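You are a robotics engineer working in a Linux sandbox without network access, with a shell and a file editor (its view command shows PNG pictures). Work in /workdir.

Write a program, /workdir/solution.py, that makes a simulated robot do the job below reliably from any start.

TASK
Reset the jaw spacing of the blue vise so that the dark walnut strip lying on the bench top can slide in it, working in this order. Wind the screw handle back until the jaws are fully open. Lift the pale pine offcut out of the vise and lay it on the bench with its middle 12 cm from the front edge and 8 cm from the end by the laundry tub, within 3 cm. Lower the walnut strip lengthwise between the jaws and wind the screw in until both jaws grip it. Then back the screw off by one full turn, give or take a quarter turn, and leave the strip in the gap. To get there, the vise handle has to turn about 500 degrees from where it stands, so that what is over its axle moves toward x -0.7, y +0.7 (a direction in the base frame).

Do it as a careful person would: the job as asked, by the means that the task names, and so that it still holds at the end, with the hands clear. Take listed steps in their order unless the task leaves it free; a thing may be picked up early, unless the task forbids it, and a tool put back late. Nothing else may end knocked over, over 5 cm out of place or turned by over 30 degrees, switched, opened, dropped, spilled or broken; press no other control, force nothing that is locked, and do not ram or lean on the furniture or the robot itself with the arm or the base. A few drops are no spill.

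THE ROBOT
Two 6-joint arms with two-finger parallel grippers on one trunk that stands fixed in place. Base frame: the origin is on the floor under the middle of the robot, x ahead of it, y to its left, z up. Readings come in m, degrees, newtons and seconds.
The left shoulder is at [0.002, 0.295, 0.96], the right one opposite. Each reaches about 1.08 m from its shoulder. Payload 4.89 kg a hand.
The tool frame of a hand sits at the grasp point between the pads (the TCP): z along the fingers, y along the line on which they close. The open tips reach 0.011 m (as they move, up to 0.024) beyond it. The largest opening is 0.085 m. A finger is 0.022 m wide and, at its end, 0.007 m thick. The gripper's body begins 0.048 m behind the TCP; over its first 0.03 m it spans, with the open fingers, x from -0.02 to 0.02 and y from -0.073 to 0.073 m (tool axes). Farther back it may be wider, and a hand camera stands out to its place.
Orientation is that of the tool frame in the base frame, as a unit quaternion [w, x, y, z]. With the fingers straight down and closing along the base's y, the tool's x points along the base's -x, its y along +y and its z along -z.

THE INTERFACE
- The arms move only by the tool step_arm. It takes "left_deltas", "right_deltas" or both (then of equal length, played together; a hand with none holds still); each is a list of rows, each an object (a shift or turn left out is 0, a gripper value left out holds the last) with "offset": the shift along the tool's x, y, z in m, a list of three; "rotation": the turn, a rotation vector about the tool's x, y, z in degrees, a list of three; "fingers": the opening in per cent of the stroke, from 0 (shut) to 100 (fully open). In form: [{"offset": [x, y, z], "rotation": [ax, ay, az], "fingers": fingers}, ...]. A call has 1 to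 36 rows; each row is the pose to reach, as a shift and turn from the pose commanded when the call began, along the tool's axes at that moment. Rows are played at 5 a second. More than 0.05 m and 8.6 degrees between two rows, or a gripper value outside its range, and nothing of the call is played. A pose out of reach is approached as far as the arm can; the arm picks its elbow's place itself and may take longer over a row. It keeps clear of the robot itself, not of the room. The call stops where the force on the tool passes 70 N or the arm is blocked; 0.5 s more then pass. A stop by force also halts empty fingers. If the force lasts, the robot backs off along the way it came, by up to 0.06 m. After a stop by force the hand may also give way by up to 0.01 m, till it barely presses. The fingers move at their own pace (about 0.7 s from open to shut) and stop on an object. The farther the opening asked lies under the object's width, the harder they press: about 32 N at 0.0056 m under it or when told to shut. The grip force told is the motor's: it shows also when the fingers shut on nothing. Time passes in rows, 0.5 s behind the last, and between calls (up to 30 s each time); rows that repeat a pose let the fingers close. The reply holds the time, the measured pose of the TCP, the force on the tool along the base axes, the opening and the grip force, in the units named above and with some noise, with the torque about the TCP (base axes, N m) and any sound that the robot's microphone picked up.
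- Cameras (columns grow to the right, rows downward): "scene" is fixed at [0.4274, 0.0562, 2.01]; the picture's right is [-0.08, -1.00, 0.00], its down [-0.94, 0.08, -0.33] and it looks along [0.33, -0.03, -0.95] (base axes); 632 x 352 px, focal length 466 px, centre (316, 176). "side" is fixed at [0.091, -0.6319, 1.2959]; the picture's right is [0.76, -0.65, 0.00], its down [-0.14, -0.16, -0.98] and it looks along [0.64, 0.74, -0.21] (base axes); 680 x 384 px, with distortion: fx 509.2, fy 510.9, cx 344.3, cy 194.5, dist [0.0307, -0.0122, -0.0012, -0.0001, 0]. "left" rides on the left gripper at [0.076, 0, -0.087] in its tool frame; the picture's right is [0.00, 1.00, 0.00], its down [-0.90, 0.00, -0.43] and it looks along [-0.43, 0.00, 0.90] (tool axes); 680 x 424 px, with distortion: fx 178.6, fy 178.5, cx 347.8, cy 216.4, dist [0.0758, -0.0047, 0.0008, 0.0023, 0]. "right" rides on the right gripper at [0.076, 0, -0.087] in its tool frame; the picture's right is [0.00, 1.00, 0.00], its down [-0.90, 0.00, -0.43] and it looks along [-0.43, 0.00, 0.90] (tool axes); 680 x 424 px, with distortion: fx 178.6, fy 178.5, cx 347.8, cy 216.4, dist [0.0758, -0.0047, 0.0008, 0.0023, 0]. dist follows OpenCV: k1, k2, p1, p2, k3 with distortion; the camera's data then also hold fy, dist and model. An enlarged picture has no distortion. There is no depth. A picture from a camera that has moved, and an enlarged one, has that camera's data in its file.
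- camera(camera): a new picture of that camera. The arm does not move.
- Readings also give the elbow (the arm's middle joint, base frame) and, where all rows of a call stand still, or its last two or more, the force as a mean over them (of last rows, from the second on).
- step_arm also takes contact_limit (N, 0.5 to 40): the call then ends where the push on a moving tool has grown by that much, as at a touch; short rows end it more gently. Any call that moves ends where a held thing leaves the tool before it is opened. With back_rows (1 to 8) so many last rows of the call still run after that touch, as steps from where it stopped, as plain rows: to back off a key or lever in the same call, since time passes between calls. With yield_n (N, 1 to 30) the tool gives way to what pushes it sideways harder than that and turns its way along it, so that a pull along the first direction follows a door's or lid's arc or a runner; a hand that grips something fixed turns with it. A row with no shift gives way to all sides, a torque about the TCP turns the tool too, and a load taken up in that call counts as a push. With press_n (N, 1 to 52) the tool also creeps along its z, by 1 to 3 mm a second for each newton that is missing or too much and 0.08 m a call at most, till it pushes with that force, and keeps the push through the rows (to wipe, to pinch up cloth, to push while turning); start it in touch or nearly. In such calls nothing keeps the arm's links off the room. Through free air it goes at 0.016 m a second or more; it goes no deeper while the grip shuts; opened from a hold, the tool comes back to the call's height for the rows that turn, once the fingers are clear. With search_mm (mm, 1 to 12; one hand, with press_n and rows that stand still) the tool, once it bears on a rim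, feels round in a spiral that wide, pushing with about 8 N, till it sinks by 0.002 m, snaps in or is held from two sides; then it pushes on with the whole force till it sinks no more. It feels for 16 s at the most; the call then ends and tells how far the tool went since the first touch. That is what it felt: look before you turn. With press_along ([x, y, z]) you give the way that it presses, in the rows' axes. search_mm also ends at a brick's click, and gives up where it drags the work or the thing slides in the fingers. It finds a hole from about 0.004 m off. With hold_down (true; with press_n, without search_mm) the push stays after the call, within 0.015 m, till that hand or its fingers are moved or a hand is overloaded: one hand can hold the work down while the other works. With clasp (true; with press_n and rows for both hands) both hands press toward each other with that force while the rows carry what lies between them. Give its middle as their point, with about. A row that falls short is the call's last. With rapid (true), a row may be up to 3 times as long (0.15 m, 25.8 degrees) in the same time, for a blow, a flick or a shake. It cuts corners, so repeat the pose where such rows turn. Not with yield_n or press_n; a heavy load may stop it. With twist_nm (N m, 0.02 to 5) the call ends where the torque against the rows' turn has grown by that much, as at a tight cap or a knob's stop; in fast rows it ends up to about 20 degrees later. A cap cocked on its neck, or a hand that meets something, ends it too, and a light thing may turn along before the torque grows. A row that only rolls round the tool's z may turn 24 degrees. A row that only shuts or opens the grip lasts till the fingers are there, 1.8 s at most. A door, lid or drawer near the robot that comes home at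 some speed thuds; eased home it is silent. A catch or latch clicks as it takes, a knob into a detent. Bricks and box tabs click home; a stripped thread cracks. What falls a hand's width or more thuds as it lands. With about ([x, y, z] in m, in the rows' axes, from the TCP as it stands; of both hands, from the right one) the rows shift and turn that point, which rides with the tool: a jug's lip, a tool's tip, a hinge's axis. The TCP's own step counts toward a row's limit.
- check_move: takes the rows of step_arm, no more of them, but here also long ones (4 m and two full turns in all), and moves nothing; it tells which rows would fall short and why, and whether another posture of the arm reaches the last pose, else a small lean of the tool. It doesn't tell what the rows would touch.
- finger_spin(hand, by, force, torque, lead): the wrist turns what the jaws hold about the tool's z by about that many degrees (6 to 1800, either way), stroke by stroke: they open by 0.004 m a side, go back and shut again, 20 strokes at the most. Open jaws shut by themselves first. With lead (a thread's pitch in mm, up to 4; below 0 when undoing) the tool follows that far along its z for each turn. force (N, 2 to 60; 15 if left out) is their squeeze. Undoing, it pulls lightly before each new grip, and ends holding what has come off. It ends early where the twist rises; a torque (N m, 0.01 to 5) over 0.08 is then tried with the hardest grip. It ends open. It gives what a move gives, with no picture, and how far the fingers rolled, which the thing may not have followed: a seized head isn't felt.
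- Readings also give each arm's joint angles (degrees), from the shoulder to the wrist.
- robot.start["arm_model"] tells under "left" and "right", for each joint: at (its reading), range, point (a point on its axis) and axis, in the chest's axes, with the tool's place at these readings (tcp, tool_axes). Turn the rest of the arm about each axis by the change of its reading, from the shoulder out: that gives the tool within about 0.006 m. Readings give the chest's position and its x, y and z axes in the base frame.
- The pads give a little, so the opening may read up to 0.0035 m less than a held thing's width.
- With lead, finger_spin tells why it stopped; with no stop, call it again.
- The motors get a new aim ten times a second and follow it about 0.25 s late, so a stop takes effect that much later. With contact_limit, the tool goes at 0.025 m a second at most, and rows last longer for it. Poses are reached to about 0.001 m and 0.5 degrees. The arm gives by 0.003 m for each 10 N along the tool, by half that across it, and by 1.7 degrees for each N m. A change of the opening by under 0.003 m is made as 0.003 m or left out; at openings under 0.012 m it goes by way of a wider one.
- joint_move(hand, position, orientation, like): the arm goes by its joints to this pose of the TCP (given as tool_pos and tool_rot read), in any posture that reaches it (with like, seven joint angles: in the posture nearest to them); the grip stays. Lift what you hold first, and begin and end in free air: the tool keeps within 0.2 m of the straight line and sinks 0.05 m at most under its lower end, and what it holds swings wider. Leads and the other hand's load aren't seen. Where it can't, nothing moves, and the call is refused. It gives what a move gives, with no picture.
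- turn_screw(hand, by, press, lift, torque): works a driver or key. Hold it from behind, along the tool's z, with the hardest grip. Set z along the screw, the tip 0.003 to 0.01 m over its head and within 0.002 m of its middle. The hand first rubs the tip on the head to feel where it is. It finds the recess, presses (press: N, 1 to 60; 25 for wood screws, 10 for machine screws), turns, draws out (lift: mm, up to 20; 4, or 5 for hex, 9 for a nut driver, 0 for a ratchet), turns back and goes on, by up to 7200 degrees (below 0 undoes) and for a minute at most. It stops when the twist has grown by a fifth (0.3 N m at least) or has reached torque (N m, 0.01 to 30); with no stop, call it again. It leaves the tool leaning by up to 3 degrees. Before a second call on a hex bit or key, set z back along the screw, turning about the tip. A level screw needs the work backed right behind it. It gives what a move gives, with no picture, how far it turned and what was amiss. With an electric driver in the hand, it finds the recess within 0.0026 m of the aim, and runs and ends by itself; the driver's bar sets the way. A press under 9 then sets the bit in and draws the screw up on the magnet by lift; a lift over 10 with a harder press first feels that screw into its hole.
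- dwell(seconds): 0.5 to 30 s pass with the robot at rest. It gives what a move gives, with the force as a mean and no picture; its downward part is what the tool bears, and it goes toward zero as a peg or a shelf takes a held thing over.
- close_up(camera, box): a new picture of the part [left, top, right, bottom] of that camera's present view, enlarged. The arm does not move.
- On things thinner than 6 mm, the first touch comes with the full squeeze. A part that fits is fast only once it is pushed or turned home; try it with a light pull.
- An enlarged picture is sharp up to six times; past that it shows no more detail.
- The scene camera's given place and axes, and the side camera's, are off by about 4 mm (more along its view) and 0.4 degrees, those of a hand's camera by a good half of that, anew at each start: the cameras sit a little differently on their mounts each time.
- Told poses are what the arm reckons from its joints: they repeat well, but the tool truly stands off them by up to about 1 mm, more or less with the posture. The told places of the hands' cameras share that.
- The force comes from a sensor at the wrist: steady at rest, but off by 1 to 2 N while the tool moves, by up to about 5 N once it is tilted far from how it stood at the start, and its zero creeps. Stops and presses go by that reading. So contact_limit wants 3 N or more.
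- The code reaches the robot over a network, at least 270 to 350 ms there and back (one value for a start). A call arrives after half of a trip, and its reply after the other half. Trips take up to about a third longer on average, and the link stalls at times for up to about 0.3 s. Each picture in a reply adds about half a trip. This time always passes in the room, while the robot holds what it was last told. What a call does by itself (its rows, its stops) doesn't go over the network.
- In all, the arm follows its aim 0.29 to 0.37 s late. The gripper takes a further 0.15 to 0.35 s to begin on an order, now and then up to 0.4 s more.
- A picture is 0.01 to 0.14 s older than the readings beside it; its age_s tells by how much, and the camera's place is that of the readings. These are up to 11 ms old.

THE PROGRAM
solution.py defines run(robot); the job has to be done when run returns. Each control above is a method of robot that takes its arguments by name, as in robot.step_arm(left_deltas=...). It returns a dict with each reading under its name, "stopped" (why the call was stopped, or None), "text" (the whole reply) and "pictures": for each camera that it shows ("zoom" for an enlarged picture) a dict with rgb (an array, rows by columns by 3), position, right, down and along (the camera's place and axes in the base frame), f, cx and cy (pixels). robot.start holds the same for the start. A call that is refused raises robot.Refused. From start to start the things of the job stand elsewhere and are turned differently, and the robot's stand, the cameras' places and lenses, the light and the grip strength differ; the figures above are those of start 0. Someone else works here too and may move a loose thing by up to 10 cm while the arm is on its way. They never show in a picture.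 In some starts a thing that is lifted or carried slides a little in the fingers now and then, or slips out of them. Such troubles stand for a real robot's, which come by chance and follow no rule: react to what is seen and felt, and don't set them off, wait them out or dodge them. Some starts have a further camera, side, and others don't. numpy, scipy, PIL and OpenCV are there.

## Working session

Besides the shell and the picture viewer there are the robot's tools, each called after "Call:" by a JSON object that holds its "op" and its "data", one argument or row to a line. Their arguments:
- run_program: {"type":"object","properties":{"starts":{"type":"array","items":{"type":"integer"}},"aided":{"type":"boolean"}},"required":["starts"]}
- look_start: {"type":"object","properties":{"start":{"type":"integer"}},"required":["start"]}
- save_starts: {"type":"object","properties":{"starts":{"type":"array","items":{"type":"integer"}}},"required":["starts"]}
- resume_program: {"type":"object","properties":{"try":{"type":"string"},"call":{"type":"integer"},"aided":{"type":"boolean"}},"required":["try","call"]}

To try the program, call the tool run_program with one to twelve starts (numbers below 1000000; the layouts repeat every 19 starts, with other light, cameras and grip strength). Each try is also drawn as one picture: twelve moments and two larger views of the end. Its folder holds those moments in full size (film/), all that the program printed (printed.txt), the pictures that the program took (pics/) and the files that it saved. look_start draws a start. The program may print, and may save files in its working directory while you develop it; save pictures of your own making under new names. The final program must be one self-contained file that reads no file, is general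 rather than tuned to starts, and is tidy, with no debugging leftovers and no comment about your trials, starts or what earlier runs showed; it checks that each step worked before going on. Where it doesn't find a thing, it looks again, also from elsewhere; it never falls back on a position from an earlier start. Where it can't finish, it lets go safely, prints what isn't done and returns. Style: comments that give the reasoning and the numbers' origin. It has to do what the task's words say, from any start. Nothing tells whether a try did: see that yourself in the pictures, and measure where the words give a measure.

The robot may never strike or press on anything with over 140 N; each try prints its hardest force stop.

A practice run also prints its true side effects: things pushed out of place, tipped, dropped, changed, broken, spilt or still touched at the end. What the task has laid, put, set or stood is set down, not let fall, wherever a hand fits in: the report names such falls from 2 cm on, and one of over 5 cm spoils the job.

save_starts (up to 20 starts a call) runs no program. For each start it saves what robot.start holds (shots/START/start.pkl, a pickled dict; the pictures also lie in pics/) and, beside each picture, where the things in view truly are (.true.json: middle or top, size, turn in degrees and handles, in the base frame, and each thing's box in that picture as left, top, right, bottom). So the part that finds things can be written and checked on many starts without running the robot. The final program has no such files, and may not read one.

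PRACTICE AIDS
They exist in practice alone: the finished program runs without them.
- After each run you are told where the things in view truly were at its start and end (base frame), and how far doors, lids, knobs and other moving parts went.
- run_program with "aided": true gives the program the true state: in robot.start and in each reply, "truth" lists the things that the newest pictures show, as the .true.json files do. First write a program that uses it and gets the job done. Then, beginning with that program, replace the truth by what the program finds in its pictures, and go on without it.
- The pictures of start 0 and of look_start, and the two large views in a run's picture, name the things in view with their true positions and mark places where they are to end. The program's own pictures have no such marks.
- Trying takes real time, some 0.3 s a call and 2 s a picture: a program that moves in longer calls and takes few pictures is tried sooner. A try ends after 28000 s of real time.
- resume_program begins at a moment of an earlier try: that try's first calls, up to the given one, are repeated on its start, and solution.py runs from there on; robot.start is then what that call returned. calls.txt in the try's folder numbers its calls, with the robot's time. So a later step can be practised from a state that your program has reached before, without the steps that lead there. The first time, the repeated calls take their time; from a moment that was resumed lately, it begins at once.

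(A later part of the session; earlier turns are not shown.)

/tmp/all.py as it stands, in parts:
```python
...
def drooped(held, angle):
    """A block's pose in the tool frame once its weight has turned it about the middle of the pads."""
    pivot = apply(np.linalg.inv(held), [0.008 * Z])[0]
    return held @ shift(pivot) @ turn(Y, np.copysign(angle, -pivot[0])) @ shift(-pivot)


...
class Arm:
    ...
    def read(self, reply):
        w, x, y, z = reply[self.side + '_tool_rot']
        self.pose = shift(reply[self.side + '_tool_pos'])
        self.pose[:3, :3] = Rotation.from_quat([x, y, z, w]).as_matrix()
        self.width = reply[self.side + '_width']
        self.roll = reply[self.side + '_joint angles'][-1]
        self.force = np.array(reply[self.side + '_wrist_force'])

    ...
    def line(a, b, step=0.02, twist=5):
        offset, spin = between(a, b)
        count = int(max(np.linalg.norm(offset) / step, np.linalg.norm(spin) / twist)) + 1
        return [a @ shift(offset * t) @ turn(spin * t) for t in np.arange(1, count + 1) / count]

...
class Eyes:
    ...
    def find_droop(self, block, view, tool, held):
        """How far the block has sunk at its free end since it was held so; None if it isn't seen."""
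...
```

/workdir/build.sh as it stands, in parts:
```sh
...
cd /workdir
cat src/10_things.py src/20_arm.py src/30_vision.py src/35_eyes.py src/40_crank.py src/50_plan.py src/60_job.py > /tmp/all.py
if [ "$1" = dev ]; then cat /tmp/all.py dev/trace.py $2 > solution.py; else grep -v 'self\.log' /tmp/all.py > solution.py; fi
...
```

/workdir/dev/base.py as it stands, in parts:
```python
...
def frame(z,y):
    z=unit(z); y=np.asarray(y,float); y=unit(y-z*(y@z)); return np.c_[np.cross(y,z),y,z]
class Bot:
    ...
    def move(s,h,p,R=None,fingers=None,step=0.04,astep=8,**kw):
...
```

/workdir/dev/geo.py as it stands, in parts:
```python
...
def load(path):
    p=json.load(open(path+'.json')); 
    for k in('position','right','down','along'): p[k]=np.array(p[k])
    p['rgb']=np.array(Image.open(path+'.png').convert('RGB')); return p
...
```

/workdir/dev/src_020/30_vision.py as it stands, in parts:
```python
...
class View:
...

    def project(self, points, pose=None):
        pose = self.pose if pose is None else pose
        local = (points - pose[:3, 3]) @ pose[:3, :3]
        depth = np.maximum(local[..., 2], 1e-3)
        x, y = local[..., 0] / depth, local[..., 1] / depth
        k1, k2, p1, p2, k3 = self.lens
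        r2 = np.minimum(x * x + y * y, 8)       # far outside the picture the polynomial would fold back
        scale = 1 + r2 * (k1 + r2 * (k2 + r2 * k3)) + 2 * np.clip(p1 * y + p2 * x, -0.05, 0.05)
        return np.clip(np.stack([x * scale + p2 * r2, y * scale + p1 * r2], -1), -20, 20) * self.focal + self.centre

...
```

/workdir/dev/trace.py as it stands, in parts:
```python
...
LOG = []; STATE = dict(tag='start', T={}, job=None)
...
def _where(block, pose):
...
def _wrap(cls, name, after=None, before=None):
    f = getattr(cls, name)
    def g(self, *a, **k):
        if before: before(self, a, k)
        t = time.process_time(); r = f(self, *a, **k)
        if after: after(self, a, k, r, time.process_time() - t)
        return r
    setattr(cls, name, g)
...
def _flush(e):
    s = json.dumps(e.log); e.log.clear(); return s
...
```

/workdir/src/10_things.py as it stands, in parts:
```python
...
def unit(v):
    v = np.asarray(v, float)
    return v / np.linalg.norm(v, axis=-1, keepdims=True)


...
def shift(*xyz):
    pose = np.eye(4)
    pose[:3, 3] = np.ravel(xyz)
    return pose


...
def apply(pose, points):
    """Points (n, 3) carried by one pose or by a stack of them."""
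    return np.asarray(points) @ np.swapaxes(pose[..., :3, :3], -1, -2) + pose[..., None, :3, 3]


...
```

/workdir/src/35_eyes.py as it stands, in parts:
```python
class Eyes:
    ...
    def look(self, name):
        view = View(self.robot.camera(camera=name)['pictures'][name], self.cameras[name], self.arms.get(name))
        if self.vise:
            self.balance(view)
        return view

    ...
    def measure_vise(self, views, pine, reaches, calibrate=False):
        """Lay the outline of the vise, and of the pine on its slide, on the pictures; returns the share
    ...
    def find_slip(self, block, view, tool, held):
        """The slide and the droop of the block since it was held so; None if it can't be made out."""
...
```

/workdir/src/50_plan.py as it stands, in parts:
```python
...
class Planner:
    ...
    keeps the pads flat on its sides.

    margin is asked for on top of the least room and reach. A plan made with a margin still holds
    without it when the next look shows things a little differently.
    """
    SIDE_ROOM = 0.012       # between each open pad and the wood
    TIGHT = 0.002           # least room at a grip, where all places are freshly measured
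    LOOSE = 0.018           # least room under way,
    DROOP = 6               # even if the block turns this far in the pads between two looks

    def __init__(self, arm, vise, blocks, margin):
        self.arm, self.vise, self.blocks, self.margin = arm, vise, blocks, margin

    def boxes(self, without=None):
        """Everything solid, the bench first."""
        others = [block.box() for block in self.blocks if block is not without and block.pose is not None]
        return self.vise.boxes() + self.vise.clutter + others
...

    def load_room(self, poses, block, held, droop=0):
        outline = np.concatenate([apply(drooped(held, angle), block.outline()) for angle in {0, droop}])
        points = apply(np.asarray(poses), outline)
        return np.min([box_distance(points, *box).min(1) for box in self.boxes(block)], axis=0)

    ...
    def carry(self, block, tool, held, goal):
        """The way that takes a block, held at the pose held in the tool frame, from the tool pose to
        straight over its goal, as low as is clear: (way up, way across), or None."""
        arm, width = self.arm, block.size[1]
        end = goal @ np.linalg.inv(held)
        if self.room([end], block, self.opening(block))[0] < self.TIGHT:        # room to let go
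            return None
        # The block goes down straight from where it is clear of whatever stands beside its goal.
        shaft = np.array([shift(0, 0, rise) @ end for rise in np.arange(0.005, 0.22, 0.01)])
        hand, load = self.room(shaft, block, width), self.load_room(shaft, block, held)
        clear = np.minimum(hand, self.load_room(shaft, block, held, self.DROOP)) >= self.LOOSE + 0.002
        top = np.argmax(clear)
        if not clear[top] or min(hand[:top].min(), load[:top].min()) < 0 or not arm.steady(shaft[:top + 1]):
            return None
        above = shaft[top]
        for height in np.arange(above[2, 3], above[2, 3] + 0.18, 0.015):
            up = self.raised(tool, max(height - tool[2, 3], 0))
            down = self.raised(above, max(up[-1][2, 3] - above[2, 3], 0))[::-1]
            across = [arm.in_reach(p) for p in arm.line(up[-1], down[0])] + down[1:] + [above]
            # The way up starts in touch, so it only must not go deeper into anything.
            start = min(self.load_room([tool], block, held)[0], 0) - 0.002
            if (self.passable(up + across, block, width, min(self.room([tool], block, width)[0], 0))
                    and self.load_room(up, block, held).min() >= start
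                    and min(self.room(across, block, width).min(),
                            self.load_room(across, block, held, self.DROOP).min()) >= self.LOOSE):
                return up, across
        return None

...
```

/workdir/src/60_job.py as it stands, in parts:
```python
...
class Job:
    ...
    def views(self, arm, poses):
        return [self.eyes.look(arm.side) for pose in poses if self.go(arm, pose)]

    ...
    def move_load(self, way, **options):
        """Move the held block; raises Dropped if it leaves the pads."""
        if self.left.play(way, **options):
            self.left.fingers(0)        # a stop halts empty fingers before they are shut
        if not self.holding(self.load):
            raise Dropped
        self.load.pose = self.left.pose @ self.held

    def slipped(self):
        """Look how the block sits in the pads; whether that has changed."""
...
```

```bash
cd /workdir; cat src/60_job.py; cat dev/trace.py
```

```text
# ---------------------------------------------------------------- the job

class Job:
    """The task's steps. Each one ends with a check, and raises Trouble if that can't be met."""

    # Tool poses, in the vise's frame, from which the hand cameras look.
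    LOOKOUTS = [shift(-0.16, 0.08, 0.22) @ leaning(22, True),                   # the bench by the tub
                shift(-0.16, 0.02, 0.2) @ turn(Z, 70) @ leaning(20, False)]
    TOPS = [shift(-0.08, -0.024, 0.17) @ leaning(30, True),                     # down the gap
            shift(-0.05, -0.024, 0.17) @ leaning(35, False)]
    FRONTS = [shift(x, -0.29, z) @ turn(X, -90) @ turn(Z, roll)                 # the handle
              for x, z, roll in ((0.03, 0.05, 0), (-0.03, 0.05, 180), (0, 0.03, 90))]

    def __init__(self, robot):
        self.left, self.right = Arm(robot, 'left'), Arm(robot, 'right')
        self.home = {arm: arm.pose for arm in (self.left, self.right)}
        self.pine = Block('pine offcut', 'pine', (0.22, 0.038, 0.06))
        self.walnut = Block('walnut strip', 'walnut', (0.2, 0.038, 0.038))
        self.blocks = [self.pine, self.walnut]
        self.eyes = Eyes(robot, self.home, self.blocks)
        self.vise = self.crank = self.wary = self.bold = self.plan = None
        self.load = None                # the block in the left hand,
        self.gripped = self.held = None  # and its pose in the tool frame, at the grip and now
        self.open_gap = None            # about where the jaws' travel ends
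        self.clamped_at = None          # the handle's angle when the jaws gripped the strip

    # -- looking

    def go(self, arm, pose):
        """Take an empty hand to a pose in the vise's frame; False if there is no clear way."""
        return arm.travel(arm.in_reach(self.vise.frame @ pose), self.plan.boxes(), STROKE)

    def views(self, arm, poses):
        return [self.eyes.look(arm.side) for pose in poses if self.go(arm, pose)]

    def first_sight(self):
        """A picture in which the vise is found: the fixed camera's, or else a hand's that is tipped
        up to look ahead. That turns the hand in place, the only move known to be clear so far."""
        for arm in (None, None, self.left, self.right):
            if arm:
                arm.play(arm.line(arm.pose, arm.pose @ turn(Y, -35)))
            view = self.eyes.look(arm.side if arm else 'scene')
            if self.eyes.find_vise(view, self.pine):
                return view
        raise Trouble('the blue vise with the pine offcut in it is nowhere to be seen')

    def survey(self):
        eyes, far = self.eyes, self.first_sight()
        self.vise = vise = eyes.vise
        self.crank = Crank(self.right, vise)
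        self.wary, self.bold, self.plan = (Planner(self.left, vise, self.blocks, margin)
                                           for margin in (0.003, 0.0, -0.002))
        above = []
        for _ in range(2):
            # The first place may be 2 cm off, so the closest view waits for a better one.
            above = self.views(self.left, self.LOOKOUTS[::-1] + self.TOPS[:1])
            eyes.measure_vise([far] + above, self.pine, (0.025, 0.015, 0.01, 0.006))
            fronts = self.views(self.right, self.FRONTS)
            close = above + fronts + self.views(self.left, self.TOPS[1:])
            for reaches in ((0.01, 0.006, 0.004), (0.006, 0.004, 0.003, 0.003)):
                knob = eyes.find_knob(fronts)
                share = eyes.measure_vise([far] + close, self.pine, reaches, calibrate=True)
            # A right fit finds about 0.7 of the outline; the rest is lost in shade and gloss.
            if knob and share > 0.45 and eyes.find_bench(above):
                break
        else:
            raise Trouble('the vise and the edges of its bench can not be measured')
        if not eyes.find(self.walnut, far):
            self.locate(self.walnut)
        eyes.find_clutter(far)
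        self.open_gap = vise.gap + 500 / 360 * vise.PITCH       # the task's figure

    def locate(self, block):
        """Find a block anew, wherever it has been moved or has fallen to, and the other one with it."""
        views = []
        for pose in self.LOOKOUTS + self.TOPS[:1] + [None]:
            if pose is not None:
                views += self.views(self.left, [pose])
            elif self.left.travel(self.home[self.left], self.plan.boxes(), STROKE):
                views.append(self.eyes.look('scene'))
            if views and [self.eyes.find(each, views[-1]) for each in self.blocks][self.blocks.index(block)]:
                return
        if not any(self.eyes.find(block, view, askew=True) for view in views):
            raise Trouble(f'the {block.name} is nowhere to be seen')

    def glance(self, block):
        """Look from where the hand is whether the block still lies as it did. Returns the small
        shift that it is now seen to have, or None if it has been moved."""
        before, view = block.pose, self.eyes.look('left')
        if not self.eyes.find(block, view, askew=before[2, 2] < 0.999):
            return None
        # Ends that are out of sight, or seen at a grazing angle, say nothing new about the place lengthwise.
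        kept = block.pose @ shift(-between(before, block.pose)[0][0], 0, 0)
        pixels = view.project(apply(np.array([kept, block.pose]), cuboid((-1, 1), (-1, 1), (1,)) * block.size / 2))
        if (np.linalg.norm(pixels[1] - pixels[0], axis=1) * view.sample(view.free, pixels)).max() < 4:
            block.pose = kept
        offset, spin = between(before, block.pose)
        small = np.linalg.norm(offset) < 0.012 and np.linalg.norm(spin) < 5
        return block.pose @ np.linalg.inv(before) if small else None

    # -- the screw

    def sight_knob(self):
        if not any(self.eyes.find_knob(self.views(self.right, self.FRONTS)) for _ in range(2)):
            raise Trouble("the handle's knob is nowhere to be seen")

    def wind(self, goal):
        """Take the knob, turn it to the angle goal and let go; returns whether it was blocked before."""
        for _ in range(5):
            outcome = 'lost'
            if self.crank.take(np.sign(goal - self.vise.angle), self.plan.boxes()):
                outcome = self.crank.wind(goal)
            self.crank.release()
            if outcome != 'lost':
                return outcome == 'blocked'
            self.sight_knob()
        raise Trouble('the right hand does not keep hold of the handle')

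    def wind_to_stop(self, first, last):
        """Wind toward a stop that should lie between two gaps; False if there is none. A stop that
        comes sooner counts only if a new grip finds it too."""
        vise = self.vise
        for _ in range(2):
            if not self.wind(vise.angle + (last - vise.gap) / vise.PITCH * 360):
                return False
            if (vise.gap - first) * (last - first) >= 0:
                break
        return True

    def open_vise(self):
        stopped = self.wind_to_stop(self.open_gap - 0.002, self.open_gap + 0.012)
        if not stopped or self.vise.gap < self.walnut.size[1] + 0.006:
            raise Trouble('the jaws do not open to a stop that leaves room for the strip')
        self.go(self.right, self.FRONTS[-1])        # out of the left hand's way

    def clamp(self):
        """The jaws grip the strip when the screw stops at its width; the gap is known to 1.5 mm."""
        width = self.walnut.size[1]
        for again in (False, True):
            if again:
                self.open_vise()
                self.seat_walnut()
            if self.wind_to_stop(width + 0.003, width - 0.004) and self.vise.gap < width + 0.003:
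                self.clamped_at = self.vise.angle
                return
        raise Trouble('the jaws do not close on the strip')

    def back_off(self):
        goal = self.clamped_at + 360
        for _ in range(3):
            self.wind(goal)
            self.sight_knob()
            if abs(self.vise.angle - goal) < 45:    # half of what the task allows
                return
        raise Trouble('the handle does not come to stand one turn back')

    # -- the wood

    def holding(self, block):
        return abs(self.left.width - block.size[1]) < 0.006

    def arrive(self, block, tool, opening):
        """Bring the hand over a tool pose on the block, and glance at it."""
        if not self.left.travel(self.plan.over(tool), self.plan.boxes(), opening):
            return None
        return self.glance(block)

    def pick(self, block, grip):
        """Grip the block, with a last look from just above it; False if it isn't in the hand then."""
        arm, plan, vise = self.left, self.plan, self.vise
        change = self.arrive(block, grip, plan.opening(block))
        if change is None or not plan.can_descend(block, change @ grip):
            return False
        grip = change @ grip
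        arm.play(arm.line(arm.pose, plan.near(grip)))
        change = self.glance(block)
        if change is not None:
            grip = change @ grip
            if vise.seats(block):       # the pads draw it to the middle, so that it comes out without scraping
                grip = vise.frame @ shift(0, -vise.gap / 2 - vise.local(block.pose)[1, 3], 0) @ vise.local(grip)
            arm.play(arm.line(arm.pose, grip, 0.005), contact_limit=4)
            if np.linalg.norm(between(arm.pose, grip)[0]) < 0.006:
                arm.fingers(0)
                if self.holding(block):
                    block.pose = squared(block.pose, arm.pose)
                    self.load = block
                    self.gripped = self.held = np.linalg.solve(arm.pose, block.pose)
                    return True
        self.withdraw(block)
        return False

    def withdraw(self, block):
        arm = self.left
        arm.fingers(self.plan.opening(block))
        self.load = None
        near, over = self.plan.near(arm.pose), self.plan.over(arm.pose)
        arm.play(arm.line(arm.pose, near, 0.012) + arm.line(near, over))

    def move_load(self, way, **options):
        """Move the held block; raises Dropped if it leaves the pads."""
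        if self.left.play(way, **options):
            self.left.fingers(0)        # a stop halts empty fingers before they are shut
        if not self.holding(self.load):
            raise Dropped
        self.load.pose = self.left.pose @ self.held

    def slipped(self):
        """Look how the block sits in the pads; whether that has changed."""
        arm, before = self.left, self.held
        droop = self.eyes.find_droop(self.load, self.eyes.look('left'), arm.pose, self.gripped)
        if droop is not None:
            self.held = drooped(self.gripped, droop)
        self.move_load([arm.pose])
        return not np.allclose(before, self.held)

    def carry(self, goals):
        """Take the held block over the first goal that it can get to, or else over a wayside.
        Returns that place, or None if there is no way to any."""
        arm, plan, block = self.left, self.plan, self.load
        for lifted in (False, True, True, True, True):
            places = itertools.chain(goals, itertools.islice(plan.waysides(block, block.pose), 60))
            found = plan.delivery(block, arm.pose, self.held, places)
            if found is None:
                return None
            goal, (up, across) = found
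            way = up + across * lifted      # the first lift alone shows how the grip bears the weight
            self.move_load(way + way[-1:])
            if not self.slipped() and lifted and np.linalg.norm(between(arm.pose, way[-1])[0]) < 0.004:
                break
        return goal

    def lower(self, goal):
        """Lower the held block by touch; False if it meets something before it is at its goal.

        It is aimed 4 mm too low, so that the touch ends the move. A free end that hangs a little
        touches first, and 6 N on it turn the block level in the pads.
        """
        end = shift(0, 0, -0.004) @ goal @ np.linalg.inv(self.held)
        self.move_load(self.left.line(self.left.pose, end, 0.005), contact_limit=6)
        return (self.load.pose - goal)[2, 3] < 0.015

    def let_go(self):
        """Lower the held block straight onto whatever is under it, and leave it there."""
        arm = self.left
        height = self.vise.local(arm.pose)[2, 3] - self.vise.BENCH - 0.025      # the tips reach 24 mm past the TCP
        arm.play(arm.line(arm.pose, shift(0, 0, -height) @ arm.pose, 0.005), contact_limit=6)
        self.withdraw(self.load)

    def put(self, goals):
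        """Set the held block down, at one of the goals if it can be; False if it fell instead."""
        block = self.load
        try:
            for _ in range(4):
                goal = self.carry(goals)
                if goal is None:
                    break
                if self.lower(goal):
                    self.withdraw(block)
                    return True
                # Something is in the way there, so only goals that lie to its side are left.
                goals = [other for other in goals
                         if np.abs(apply(np.linalg.solve(goal, other), [-0.1 * X, 0.1 * X])[:, 1]).max() > 0.002]
        except Dropped:
            block.pose = None
            self.withdraw(block)
            return False
        self.let_go()
        return True

    def draw_in(self, block, way):
        arm = self.left
        change = self.arrive(block, way[0], 0)
        if change is None:
            return
        way = [arm.in_reach(change @ pose) for pose in way]
        arm.play(arm.line(arm.pose, shift(0, 0, 0.015) @ way[0]))
        if arm.play(arm.line(arm.pose, shift(0, 0, -0.008) @ way[0], 0.003), contact_limit=3):
            level = shift(0, 0, arm.pose[2, 3] - way[0][2, 3])
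            # 6 N is three times the strip's weight: it sticks to the pads and slides on the bench.
            arm.play([arm.pose] * 3 + [level @ pose for pose in way], press_n=6, press_along=(-arm.pose[2, :3]).tolist())
        arm.play(self.plan.raised(arm.pose, 0.07))

    def bring(self, block, places):
        """Get a block to its goal, by as many grips as that takes. places() gives the goals and some
        spare ones. A block that fell is taken up again even if it happens to lie right."""
        fell = False
        for _ in range(12):
            self.locate(block)
            if self.in_place(block) and not fell:
                return
            goals, spares = places()
            ways = itertools.product(filter(None, (goals, spares)),
                                     (Planner.transfer, Planner.relay, Planner.swing), (self.wary, self.bold))
            for wanted, method, planner in ways:
                found = method(planner, block, block.pose, wanted)
                if found:
                    break
            else:
                if self.in_place(block):
                    return
                raise Trouble(f'the hand finds no way to take the {block.name} to its place')
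            if method is Planner.swing:
                self.draw_in(block, found)
            elif self.pick(block, found[0]):
                fell = not self.put([found[1]] + (goals + spares) * (method is Planner.transfer))
            else:
                block.missed.append(found[0])
        raise Trouble(f'the {block.name} does not get to its place')

    def pine_place(self, dx=0, dy=0, angle=0):
        """The task's place for the pine: 8 cm from the bench's end and 12 cm from its front."""
        return self.plan.lying(self.pine, self.vise.end + 0.08 + dx, self.vise.front + 0.12 + dy, angle)

    def in_place(self, block):
        if block is self.walnut:
            return self.vise.seats(block)
        # 2 of the task's 3 cm; the rest is left to the error of measuring.
        return np.linalg.norm((block.pose - self.pine_place())[:3, 3]) < 0.02

    def lay_pine(self):
        def places():
            # At 120 degrees it clears the vise's foot and the bench's edges, and leaves the most room
            # for the hand at the strip. Another heading, or 12 mm aside, will do if that is taken.
            poses = [self.pine_place(dx, dy, angle)
                     for dx, dy in ((0, 0), (0, -0.012), (-0.012, 0), (0.012, 0))
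                     for angle in (120, 130, 110, 140, 100, 150, 90, 75, 60)]
            free = [pose for pose in poses if self.plan.has_room(self.pine, pose, 0.004)]
            return free[:1], free[1:12]

        self.bring(self.pine, places)

    def seat_walnut(self):
        vise, walnut = self.vise, self.walnut

        def places():
            # Its middle may be 12 mm off the slide's, which leaves the fingers more room beside the jaws.
            poses = [vise.frame @ shift(dx, dy - vise.gap / 2, vise.FLOOR + walnut.size[2] / 2)
                     for dy in (0, 0.003, -0.003) for dx in (0, -0.004, -0.008, -0.012)]
            return poses[:4], poses[4:]

        self.bring(walnut, places)

    def review(self):
        """With the hands clear, see that the wood is still in place: someone may have moved it."""
        for _ in range(3):
            self.stand_down()
            view = self.eyes.look('scene')
            if all(self.eyes.find(block, view) and self.in_place(block) for block in self.blocks):
                return
            for block in self.blocks:       # only a close look counts against it
                self.locate(block)
            if all(map(self.in_place, self.blocks)):
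                return
            self.lay_pine()
            self.locate(self.walnut)
            if not self.in_place(self.walnut):
                for step in (self.open_vise, self.seat_walnut, self.clamp, self.back_off):
                    step()
        raise Trouble('the wood does not stay in place')

    def stand_down(self):
        """Let go of whatever is still held, and take both hands well clear."""
        if self.vise is None:
            return
        if self.load:
            self.let_go()
        if self.right.width < Crank.OPEN - 0.01:
            self.crank.release()
        for arm, pose in self.home.items():
            arm.travel(pose, self.plan.boxes(), STROKE)


def run(robot):
    job = Job(robot)
    steps = [('find the vise and the wood', job.survey),
             ('open the jaws fully', job.open_vise),
             ('lay the pine offcut on the bench', job.lay_pine),
             ('lower the walnut strip between the jaws', job.seat_walnut),
             ('grip the strip with the jaws', job.clamp),
             ('back the screw off by one turn', job.back_off),
             ('see that all is still in place', job.review)]
    try:
        while steps:
            steps[0][1]()
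            del steps[0]
    except (Trouble, robot.Refused) as trouble:
        print(f'Stopped: {trouble}. Not done: ' + '; '.join(name for name, _ in steps) + '.')
    try:
        job.stand_down()
    except (Trouble, robot.Refused) as trouble:
        print(f'Not done: taking the hands clear ({trouble}).')


# ================= development tracing
import pickle, json, time, traceback
np.set_printoptions(precision=4, suppress=True, linewidth=200)
LOG = []; STATE = dict(tag='start', T={}, job=None)
def _err(a, b):
    o, r = between(a, b); return '[%5.1f %5.1f %5.1f] [%5.1f %5.1f %5.1f]' % (*(o * 1e3), *r)
def _where(block, pose):
    job = STATE['job']; v = job.eyes.vise
    l = v.local(pose); s = '(%.3f %.3f %.3f h%.1f p%.1f)' % (*l[:3, 3], heading(l), -np.degrees(np.arcsin(l[2, 0])))
    x = STATE['T'].get(block.colour + ' offcut')
    if x:
        t = shift(x['centre']) @ turn(Z, x['yaw'])
        if t[:3, 0] @ pose[:3, 0] < 0: t = t @ turn(Z, 180)
        s += ' ERR ' + _err(t, pose) + ' tilt %s' % x['tilt']
    return s
def _wrap(cls, name, after=None, before=None):
    f = getattr(cls, name)
    def g(self, *a, **k):
        if before: before(self, a, k)
        t = time.process_time(); r = f(self, *a, **k)
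        if after: after(self, a, k, r, time.process_time() - t)
        return r
    setattr(cls, name, g)
def _look(self, name):
    r = self.robot.camera(camera=name); p = r['pictures'][name]; arms = [self.arms['left'], self.arms['right']]
    STATE['T'] = {x['name']: x for x in r.get('truth', [])}
    LOG.append(dict(camera=name, tag=STATE['tag'], pic={k: v for k, v in p.items() if k != 'rgb'}, sum=int(p['rgb'].astype(np.int64).sum()),
                    truth=r.get('truth', []), poses=[a.pose for a in arms], widths=[a.width for a in arms], state=pickle.dumps(_state())))
    view = View(p, self.cameras[name], self.arms.get(name))
    if self.vise: self.balance(view)
    return view
def _state():
    job = STATE['job']; v = job.eyes.vise
    return dict(vise=v and dict(v.__dict__), cams={k: (c.mount, c.cast) for k, c in job.eyes.cameras.items()}, blocks=[(b.pose, b.size) for b in job.blocks], held=job.gripped)
Eyes.look = _look
def _flush(e):
    s = json.dumps(e.log); e.log.clear(); return s
_wrap(Job, '__init__', lambda s, a, k, r, t: STATE.update(job=s))
for n in ('survey', 'open_vise', 'lay_pine', 'seat_walnut', 'clamp', 'back_off', 'review', 'stand_down'):
    _wrap(Job, n, before=lambda s, a, k, n=n: (STATE.update(tag=n), print('==', n)))
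_wrap(Eyes, 'find_vise', lambda s, a, k, r, t: print(' find_vise', r, _flush(s), '%.1fs' % t))
def _uv(v):
    l = turn(Z, 45) @ v.frame; return 'uvz %.4f %.4f %.4f h %.2f gap %.1f ang %.1f' % (*l[:3, 3], heading(l), v.gap * 1e3, v.angle)
_wrap(Eyes, 'measure_vise', lambda s, a, k, r, t: len(a[0]) > 1 and print(' measure', len(a[0]), '%.2f' % r, _uv(s.vise), [(c.mount[:3] * 1e3).round(1).tolist() for c in s.cameras.values()], '%.1fs' % t))
_wrap(Eyes, 'find_knob', lambda s, a, k, r, t: print(' knob', r, '%.1f' % s.vise.angle))
_wrap(Eyes, 'find_bench', lambda s, a, k, r, t: print(' bench', r, '%.3f %.3f' % (s.vise.front, s.vise.end), [round(c.cast, 3) for c in s.cameras.values()]))
_wrap(Eyes, 'find_clutter', lambda s, a, k, r, t: print(' clutter', len(s.vise.clutter)))
_wrap(Eyes, 'find', lambda s, a, k, r, t: print('   [%d] find' % (len(LOG) - 1), a[0].colour, r and _where(a[0], a[0].pose), _flush(s), '%.1fs' % t))
_wrap(Eyes, 'find_droop', lambda s, a, k, r, t: print('   [%d] droop' % (len(LOG) - 1), a[0].colour, r, _where(a[0], a[2] @ drooped(a[3], r or 0)), _flush(s), '%.1fs' % t))
for n in ('transfer', 'relay', 'swing'):
    pass
_wrap(Job, 'pick', lambda s, a, k, r, t: print(' pick', a[0].colour, r, 'width %.4f' % s.left.width, 'grip', _err(a[0].pose, a[1])))
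_wrap(Job, 'carry', lambda s, a, k, r, t: print(' carry', r is not None and _where(Block('', '', (0, 0, 0)), r), '%.1fs' % t))
_wrap(Job, 'lower', lambda s, a, k, r, t: print(' lower', r, _err(a[0], s.load.pose)))
_wrap(Job, 'put', lambda s, a, k, r, t: print(' put', r))
_wrap(Job, 'draw_in', lambda s, a, k, r, t: print(' draw_in'))
_wrap(Job, 'let_go', lambda s, a, k, r, t: print(' let_go'))
_wrap(Crank, 'take', lambda s, a, k, r, t: print(' take', r, 'width %.4f' % s.arm.width, 'force', s.arm.force))
_wrap(Crank, 'wind', lambda s, a, k, r, t: print(' wind', r, _uv(s.vise)))
_wrap(Crank, 'blocked', lambda s, a, k, r, t: print('   blocked?', r, '%.1f' % s.vise.angle))
_wrap(Arm, 'play', lambda s, a, k, r, t: r and print('   stop', s.side, r))
_wrap(Arm, 'travel', lambda s, a, k, r, t: r or print('   NO WAY', s.side))
_run = run
def run(robot):
    try: _run(robot)
    except Exception: traceback.print_exc(); print(traceback.format_exc())
    finally: pickle.dump(LOG, open('views.pkl', 'wb'))
```

```bash
cd /workdir; python - <<'EOF'
import re
def sub(path, a, b, n=1):
    s = open(path).read()
    assert s.count(a) >= 1, (path, a)
    if n == 1: assert s.count(a) == 1, (path, a, s.count(a))
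    open(path, 'w').write(s.replace(a, b))
sub('src/50_plan.py', "    DROOP = 6               # even if the block turns this far in the pads between two looks",
 "    SLIP = (0.01, 6)        # even if the block slides and droops this far in the pads between two looks")
sub('src/50_plan.py', """    def load_room(self, poses, block, held, droop=0):
        outline = np.concatenate([apply(drooped(held, angle), block.outline()) for angle in {0, droop}])
""", """    def load_room(self, poses, block, held, slip=(0, 0)):
        outline = np.concatenate([apply(slipped(held, *each), block.outline()) for each in {(0, 0), slip}])
""")
sub('src/50_plan.py', 'self.DROOP', 'self.SLIP', 2)
sub('src/60_job.py', '''    def slipped(self):
        """Look how the block sits in the pads; whether that has changed."""
        arm, before = self.left, self.held
        droop = self.eyes.find_droop(self.load, self.eyes.look('left'), arm.pose, self.gripped)
        if droop is not None:
            self.held = drooped(self.gripped, droop)
        self.move_load([arm.pose])
        return not np.allclose(before, self.held)
''', '''    def has_slipped(self):
        """Look how the block sits in the pads; whether that has changed."""
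        arm, before = self.left, self.held
        slip = self.eyes.find_slip(self.load, self.eyes.look('left'), arm.pose, self.gripped)
        if slip is not None:
            self.held = slipped(self.gripped, *slip)
        self.move_load([arm.pose])
        return not np.allclose(before, self.held)
''')
sub('src/60_job.py', 'self.slipped()', 'self.has_slipped()')
sub('src/60_job.py', '''        It is aimed 4 mm too low, so that the touch ends the move. A free end that hangs a little
        touches first, and 6 N on it turn the block level in the pads.
        """
        end = shift(0, 0, -0.004) @ goal @ np.linalg.inv(self.held)
        self.move_load(self.left.line(self.left.pose, end, 0.005), contact_limit=6)
        return (self.load.pose - goal)[2, 3] < 0.015
''', '''        It is aimed too low, by 4 mm and by all that it seems to have slipped, so that the touch ends
        the move. A free end that hangs a little touches first, and 6 N on it turn the block level.
        """
        end = shift(0, 0, -0.004 - np.linalg.norm((self.held - self.gripped)[:3, 3])) @ goal @ np.linalg.inv(self.held)
        self.move_load(self.left.line(self.left.pose, end, 0.005), contact_limit=6)
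        # A slide that went unseen brings the touch sooner, but not as soon as a jaw's top, 50 mm up.
        return (self.load.pose - goal)[2, 3] < 0.03
''')
sub('src/30_vision.py', '''    def project(self, points, pose=None):''', '''    def trim(self, seemed, truly):
        """Turn the camera on its mount until what seemed to be at one point lies at the other."""
        self.camera.mount[3:] += np.degrees(np.cross(*unit(apply(np.linalg.inv(self.pose), [seemed, truly]))))

    def project(self, points, pose=None):''')
sub('src/60_job.py', '''            above = self.views(self.left, self.LOOKOUTS[::-1] + self.TOPS[:1])
            eyes.measure_vise([far] + above, self.pine, (0.025, 0.015, 0.01, 0.006))
''', '''            above, seemed = self.views(self.left, self.LOOKOUTS[::-1] + self.TOPS[:1]), vise.frame[:3, 3]
            eyes.measure_vise([far] + above, self.pine, (0.025, 0.015, 0.01, 0.006))
            far.trim(seemed, vise.frame[:3, 3])
''')
sub('dev/trace.py', """_wrap(Eyes, 'find_droop', lambda s, a, k, r, t: print('   [%d] droop' % (len(LOG) - 1), a[0].colour, r, _where(a[0], a[2] @ drooped(a[3], r or 0)), _flush(s), '%.1fs' % t))""",
"""_wrap(Eyes, 'find_slip', lambda s, a, k, r, t: print('   [%d] slip' % (len(LOG) - 1), a[0].colour, r, _where(a[0], a[2] @ slipped(a[3], *((0, 0) if r is None else r))), _flush(s), '%.1fs' % t))""")
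EOF
grep -n "droop" src/*.py | head -20; ./build.sh dev; cat dev/plantest.py
```

```text
src/10_things.py:89:def slipped(held, slide, droop):
src/10_things.py:93:    return held @ shift(pivot - slide * Z) @ turn(Y, np.copysign(droop, -pivot[0])) @ shift(-pivot)
src/35_eyes.py:220:        """The slide and the droop of the block since it was held so; None if it can't be made out."""
src/35_eyes.py:224:        # Setting the block down mends too little droop but not too much, so doubt goes to less.
src/50_plan.py:17:    SLIP = (0.01, 6)        # even if the block slides and droops this far in the pads between two looks
1714 solution.py
import pickle,json,time,sys
exec(''.join(open('/workdir/src/'+f).read() for f in('10_things.py','20_arm.py','40_crank.py','50_plan.py')))
class R: pass
def goals_w(vise,w): return [vise.frame@shift(dx,-vise.gap/2,vise.FLOOR+w.size[2]/2) for dx in(0,-0.004,-0.008,-0.012)]
def desc(pl,g,pose):
    z=g[:3,2]; sp,roll,_,_=pl.arm.solve(g[None])
    return 'dir %.0f lean %.0f roll %.0f spare %.3f x %.3f'%(np.degrees(np.arctan2(z[1],z[0])),np.degrees(np.arccos(-z[2])),roll[0],sp[0],np.linalg.solve(pose,g)[0,3])
rng=np.random.default_rng(1); N=int(sys.argv[1])
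for i in map(int,sys.argv[2:]):
    r=R(); r.start=pickle.load(open(f'/workdir/shots/{i}/start.pkl','rb'))
    T={x['name']:x for x in json.load(open(f'/workdir/shots/{i}/pics/000_scene.true.json'))['things']}
    arm=Arm(r,'left'); piv=np.array(T['vise handle']['pivot'])
    vise=Vise(shift(piv)@turn(Z,-45)@shift(0,0.1053,0)); vise.gap=0.0484; vise.front=0.52-0.5734; vise.end=0.45-(piv[0]-piv[1])*.7071
    pine=Block('pine','pine',(0.22,0.038,0.06)); w=Block('walnut','walnut',(0.2,0.038,0.038))
    p0=shift(T['pine offcut']['centre'])@turn(Z,-45)@shift(0,-0.008,0); w0=w.pose=shift(T['walnut offcut']['centre'])@turn(Z,T['walnut offcut']['yaw'])
    pls=[Planner(arm,vise,[pine,w],m) for m in(0.003,0)]; pl=pls[0]; G=goals_w(vise,w)
    pine.pose=p0; gp=[pl.lying(pine,vise.end+0.08,vise.front+0.12,120)]
    g=pl.transfer(pine,pine.pose,gp); print(i,'pine '+(desc(pl,g[0],p0) if g is not None else 'NONE')); pine.pose=gp[0]
    for k in range(N):
        t=time.time()
        while k:
            a=rng.uniform(0,6.28); d=rng.uniform(0.04,0.1); w.pose=shift(d*np.cos(a),d*np.sin(a),0)@w0@turn(Z,rng.uniform(-15,15))
            if pl.has_room(w,w.pose,0.008): break
        L=vise.local(w.pose); s='   u %.3f v %.3f h %.0f R %.3f'%(L[0,3]+.7,L[1,3]+.5734,heading(L)%180,np.linalg.norm((w.pose[:3,3]-arm.base)[:2]))
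        for name in('transfer','relay','swing'):
            for p in pls:
                a=getattr(p,name)(w,w.pose,G)
                if a: break
            if a: break
        if not a: s+=' | NONE'
        elif name=='swing': s+=' | swing m%.3f '%p.margin+desc(pl,a[0],w.pose)+' by %.0f'%((len(a)-1)*2.5)
        else: s+=' | %s m%.3f '%(name,p.margin)+desc(pl,a[0],w.pose)+' to %s'%np.round(vise.local(a[1])[:2,3],3)
        print(s,'%.1fs'%(time.time()-t),flush=True)
```

```bash
cd /workdir; timeout 550 python dev/plantest.py 2 0 1 2 3 4 5 6 7 8 9 10 11 12 13 14 15 16 17 18 2>&1 | cut -c1-170
```

```text
0 pine dir -45 lean 15 roll -23 spare 0.042 x -0.090
   u 0.611 v 0.887 h 104 R 1.024 | swing m0.003 dir -27 lean 30 roll 162 spare 0.018 x 0.080 by 20 0.4s
   u 0.547 v 0.813 h 93 R 0.931 | relay m0.003 dir 48 lean 35 roll -123 spare 0.034 x -0.000 to [-0.123  0.27 ] 0.5s
1 pine dir -45 lean 15 roll -23 spare 0.041 x -0.090
   u 0.618 v 0.880 h 55 R 1.026 | transfer m0.003 dir 10 lean 20 roll 18 spare 0.031 x -0.086 to [ 0.    -0.024] 0.1s
   u 0.671 v 0.906 h 53 R 1.085 | transfer m0.003 dir 8 lean 40 roll 14 spare 0.036 x -0.086 to [-0.004 -0.024] 0.1s
2 pine dir -45 lean 15 roll -23 spare 0.041 x -0.090
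   u 0.653 v 0.800 h 0 R 1.017 | transfer m0.003 dir -45 lean 20 roll 141 spare 0.035 x 0.086 to [ 0.    -0.024] 0.1s
   u 0.714 v 0.781 h 1 R 1.065 | transfer m0.003 dir -44 lean 35 roll 148 spare 0.038 x 0.080 to [-0.008 -0.024] 0.1s
3 pine dir -45 lean 15 roll -23 spare 0.042 x -0.090
   u 0.606 v 0.885 h 19 R 1.019 | transfer m0.003 dir -26 lean 20 roll -23 spare 0.036 x -0.072 to [-0.012 -0.024] 0.1s
   u 0.655 v 0.954 h 20 R 1.098 | transfer m0.003 dir -25 lean 40 roll -21 spare 0.036 x -0.086 to [-0.004 -0.024] 0.1s
4 pine dir -45 lean 15 roll -23 spare 0.041 x -0.090
   u 0.649 v 0.884 h 112 R 1.055 | swing m0.003 dir -28 lean 40 roll 164 spare 0.010 x 0.079 by 30 0.9s
   u 0.565 v 0.908 h 106 R 0.998 | swing m0.003 dir -25 lean 30 roll 162 spare 0.044 x 0.080 by 15 0.2s
5 pine dir -45 lean 15 roll -23 spare 0.041 x -0.090
   u 0.583 v 0.879 h 96 R 0.996 | swing m0.003 dir -26 lean 30 roll 162 spare 0.056 x 0.081 by 15 0.2s
   u 0.541 v 0.856 h 93 R 0.949 | transfer m0.003 dir 48 lean 20 roll 59 spare 0.024 x 0.072 to [-0.012 -0.024] 0.1s
6 pine dir -45 lean 15 roll -23 spare 0.041 x -0.090
   u 0.624 v 0.860 h 31 R 1.021 | transfer m0.003 dir -14 lean 20 roll -8 spare 0.038 x 0.072 to [-0.012 -0.024] 0.1s
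   u 0.597 v 0.909 h 39 R 1.025 | transfer m0.003 dir -6 lean 20 roll -3 spare 0.034 x 0.072 to [-0.012 -0.024] 0.1s
7 pine dir -45 lean 15 roll -23 spare 0.041 x -0.090
   u 0.644 v 0.811 h 2 R 1.015 | transfer m0.003 dir -43 lean 20 roll 142 spare 0.039 x -0.086 to [ 0.    -0.024] 0.1s
   u 0.587 v 0.850 h 16 R 0.984 | transfer m0.003 dir -29 lean 20 roll 155 spare 0.069 x -0.072 to [-0.012 -0.024] 0.1s
8 pine dir -45 lean 15 roll -23 spare 0.041 x -0.090
   u 0.566 v 0.883 h 176 R 0.985 | transfer m0.003 dir -49 lean 20 roll 129 spare 0.038 x -0.072 to [-0.012 -0.024] 0.1s
   u 0.638 v 0.926 h 177 R 1.068 | transfer m0.003 dir -48 lean 45 roll -45 spare 0.035 x -0.086 to [-0.004 -0.024] 0.1s
9 pine dir -45 lean 15 roll -23 spare 0.041 x -0.090
   u 0.642 v 0.861 h 158 R 1.037 | transfer m0.003 dir -67 lean 65 roll 120 spare 0.030 x -0.080 to [-0.012 -0.024] 0.0s
   u 0.602 v 0.890 h 172 R 1.018 | transfer m0.003 dir -53 lean 30 roll -54 spare 0.033 x -0.080 to [-0.008 -0.024] 0.1s
10 pine dir -45 lean 15 roll -23 spare 0.041 x -0.090
   u 0.625 v 0.904 h 63 R 1.045 | transfer m0.003 dir 18 lean 25 roll 25 spare 0.013 x -0.080 to [-0.008 -0.024] 0.1s
   u 0.595 v 0.867 h 67 R 1.001 | transfer m0.003 dir 22 lean 20 roll 31 spare 0.038 x -0.086 to [ 0.    -0.024] 0.1s
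11 pine dir -45 lean 15 roll -23 spare 0.042 x -0.090
   u 0.612 v 0.905 h 2 R 1.035 | transfer m0.003 dir -43 lean 30 roll -43 spare 0.038 x 0.080 to [-0.008 -0.024] 0.1s
   u 0.675 v 0.860 h 15 R 1.065 | transfer m0.003 dir -30 lean 30 roll 156 spare 0.033 x 0.080 to [-0.008 -0.024] 0.1s
12 pine dir -45 lean 15 roll -23 spare 0.041 x -0.090
   u 0.570 v 0.875 h 45 R 0.983 | transfer m0.003 dir 0 lean 20 roll 5 spare 0.071 x -0.072 to [-0.012 -0.024] 0.1s
   u 0.607 v 0.937 h 44 R 1.048 | transfer m0.003 dir -1 lean 25 roll 2 spare 0.036 x -0.080 to [-0.008 -0.024] 0.1s
13 pine dir -45 lean 15 roll -23 spare 0.035 x -0.090
   u 0.644 v 0.838 h 160 R 1.028 | transfer m0.003 dir -65 lean 45 roll 117 spare 0.034 x -0.086 to [-0.004 -0.024] 0.1s
   u 0.674 v 0.910 h 171 R 1.090 | transfer m0.003 dir -54 lean 60 roll 136 spare 0.016 x -0.086 to [-0.008 -0.024] 0.1s
14 pine dir -45 lean 25 roll -21 spare 0.038 x -0.090
   u 0.608 v 0.830 h 8 R 1.036 | transfer m0.003 dir -37 lean 30 roll -30 spare 0.056 x -0.080 to [-0.008 -0.024] 0.1s
   u 0.597 v 0.776 h 18 R 1.001 | transfer m0.003 dir -27 lean 25 roll 163 spare 0.090 x -0.086 to [-0.012 -0.024] 0.2s
15 pine dir -45 lean 15 roll -23 spare 0.042 x -0.090
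   u 0.622 v 0.850 h 136 R 1.015 | swing m0.003 dir -20 lean 30 roll 162 spare 0.023 x 0.081 by 15 0.2s
   u 0.575 v 0.797 h 144 R 0.948 | transfer m0.003 dir -81 lean 35 roll 93 spare 0.031 x 0.080 to [-0.008 -0.024] 0.1s
16 pine dir -45 lean 15 roll -23 spare 0.041 x -0.090
   u 0.627 v 0.800 h 0 R 0.995 | transfer m0.003 dir -45 lean 20 roll 140 spare 0.045 x 0.072 to [-0.012 -0.024] 0.1s
   u 0.614 v 0.888 h 5 R 1.028 | transfer m0.003 dir -40 lean 25 roll -38 spare 0.037 x 0.080 to [-0.008 -0.024] 0.1s
17 pine dir -45 lean 15 roll -23 spare 0.042 x -0.090
   u 0.598 v 0.864 h 36 R 1.001 | transfer m0.003 dir -9 lean 20 roll -4 spare 0.057 x 0.072 to [-0.012 -0.024] 0.1s
   u 0.642 v 0.837 h 45 R 1.025 | transfer m0.003 dir 0 lean 20 roll 10 spare 0.040 x 0.086 to [ 0.    -0.024] 0.1s
18 pine dir -45 lean 15 roll -23 spare 0.041 x -0.090
   u 0.635 v 0.800 h 176 R 1.002 | transfer m0.003 dir -49 lean 20 roll -44 spare 0.032 x 0.072 to [-0.012 -0.024] 0.1s
   u 0.617 v 0.842 h 7 R 1.006 | transfer m0.003 dir -38 lean 20 roll 145 spare 0.039 x 0.072 to [-0.012 -0.024] 0.1s
```

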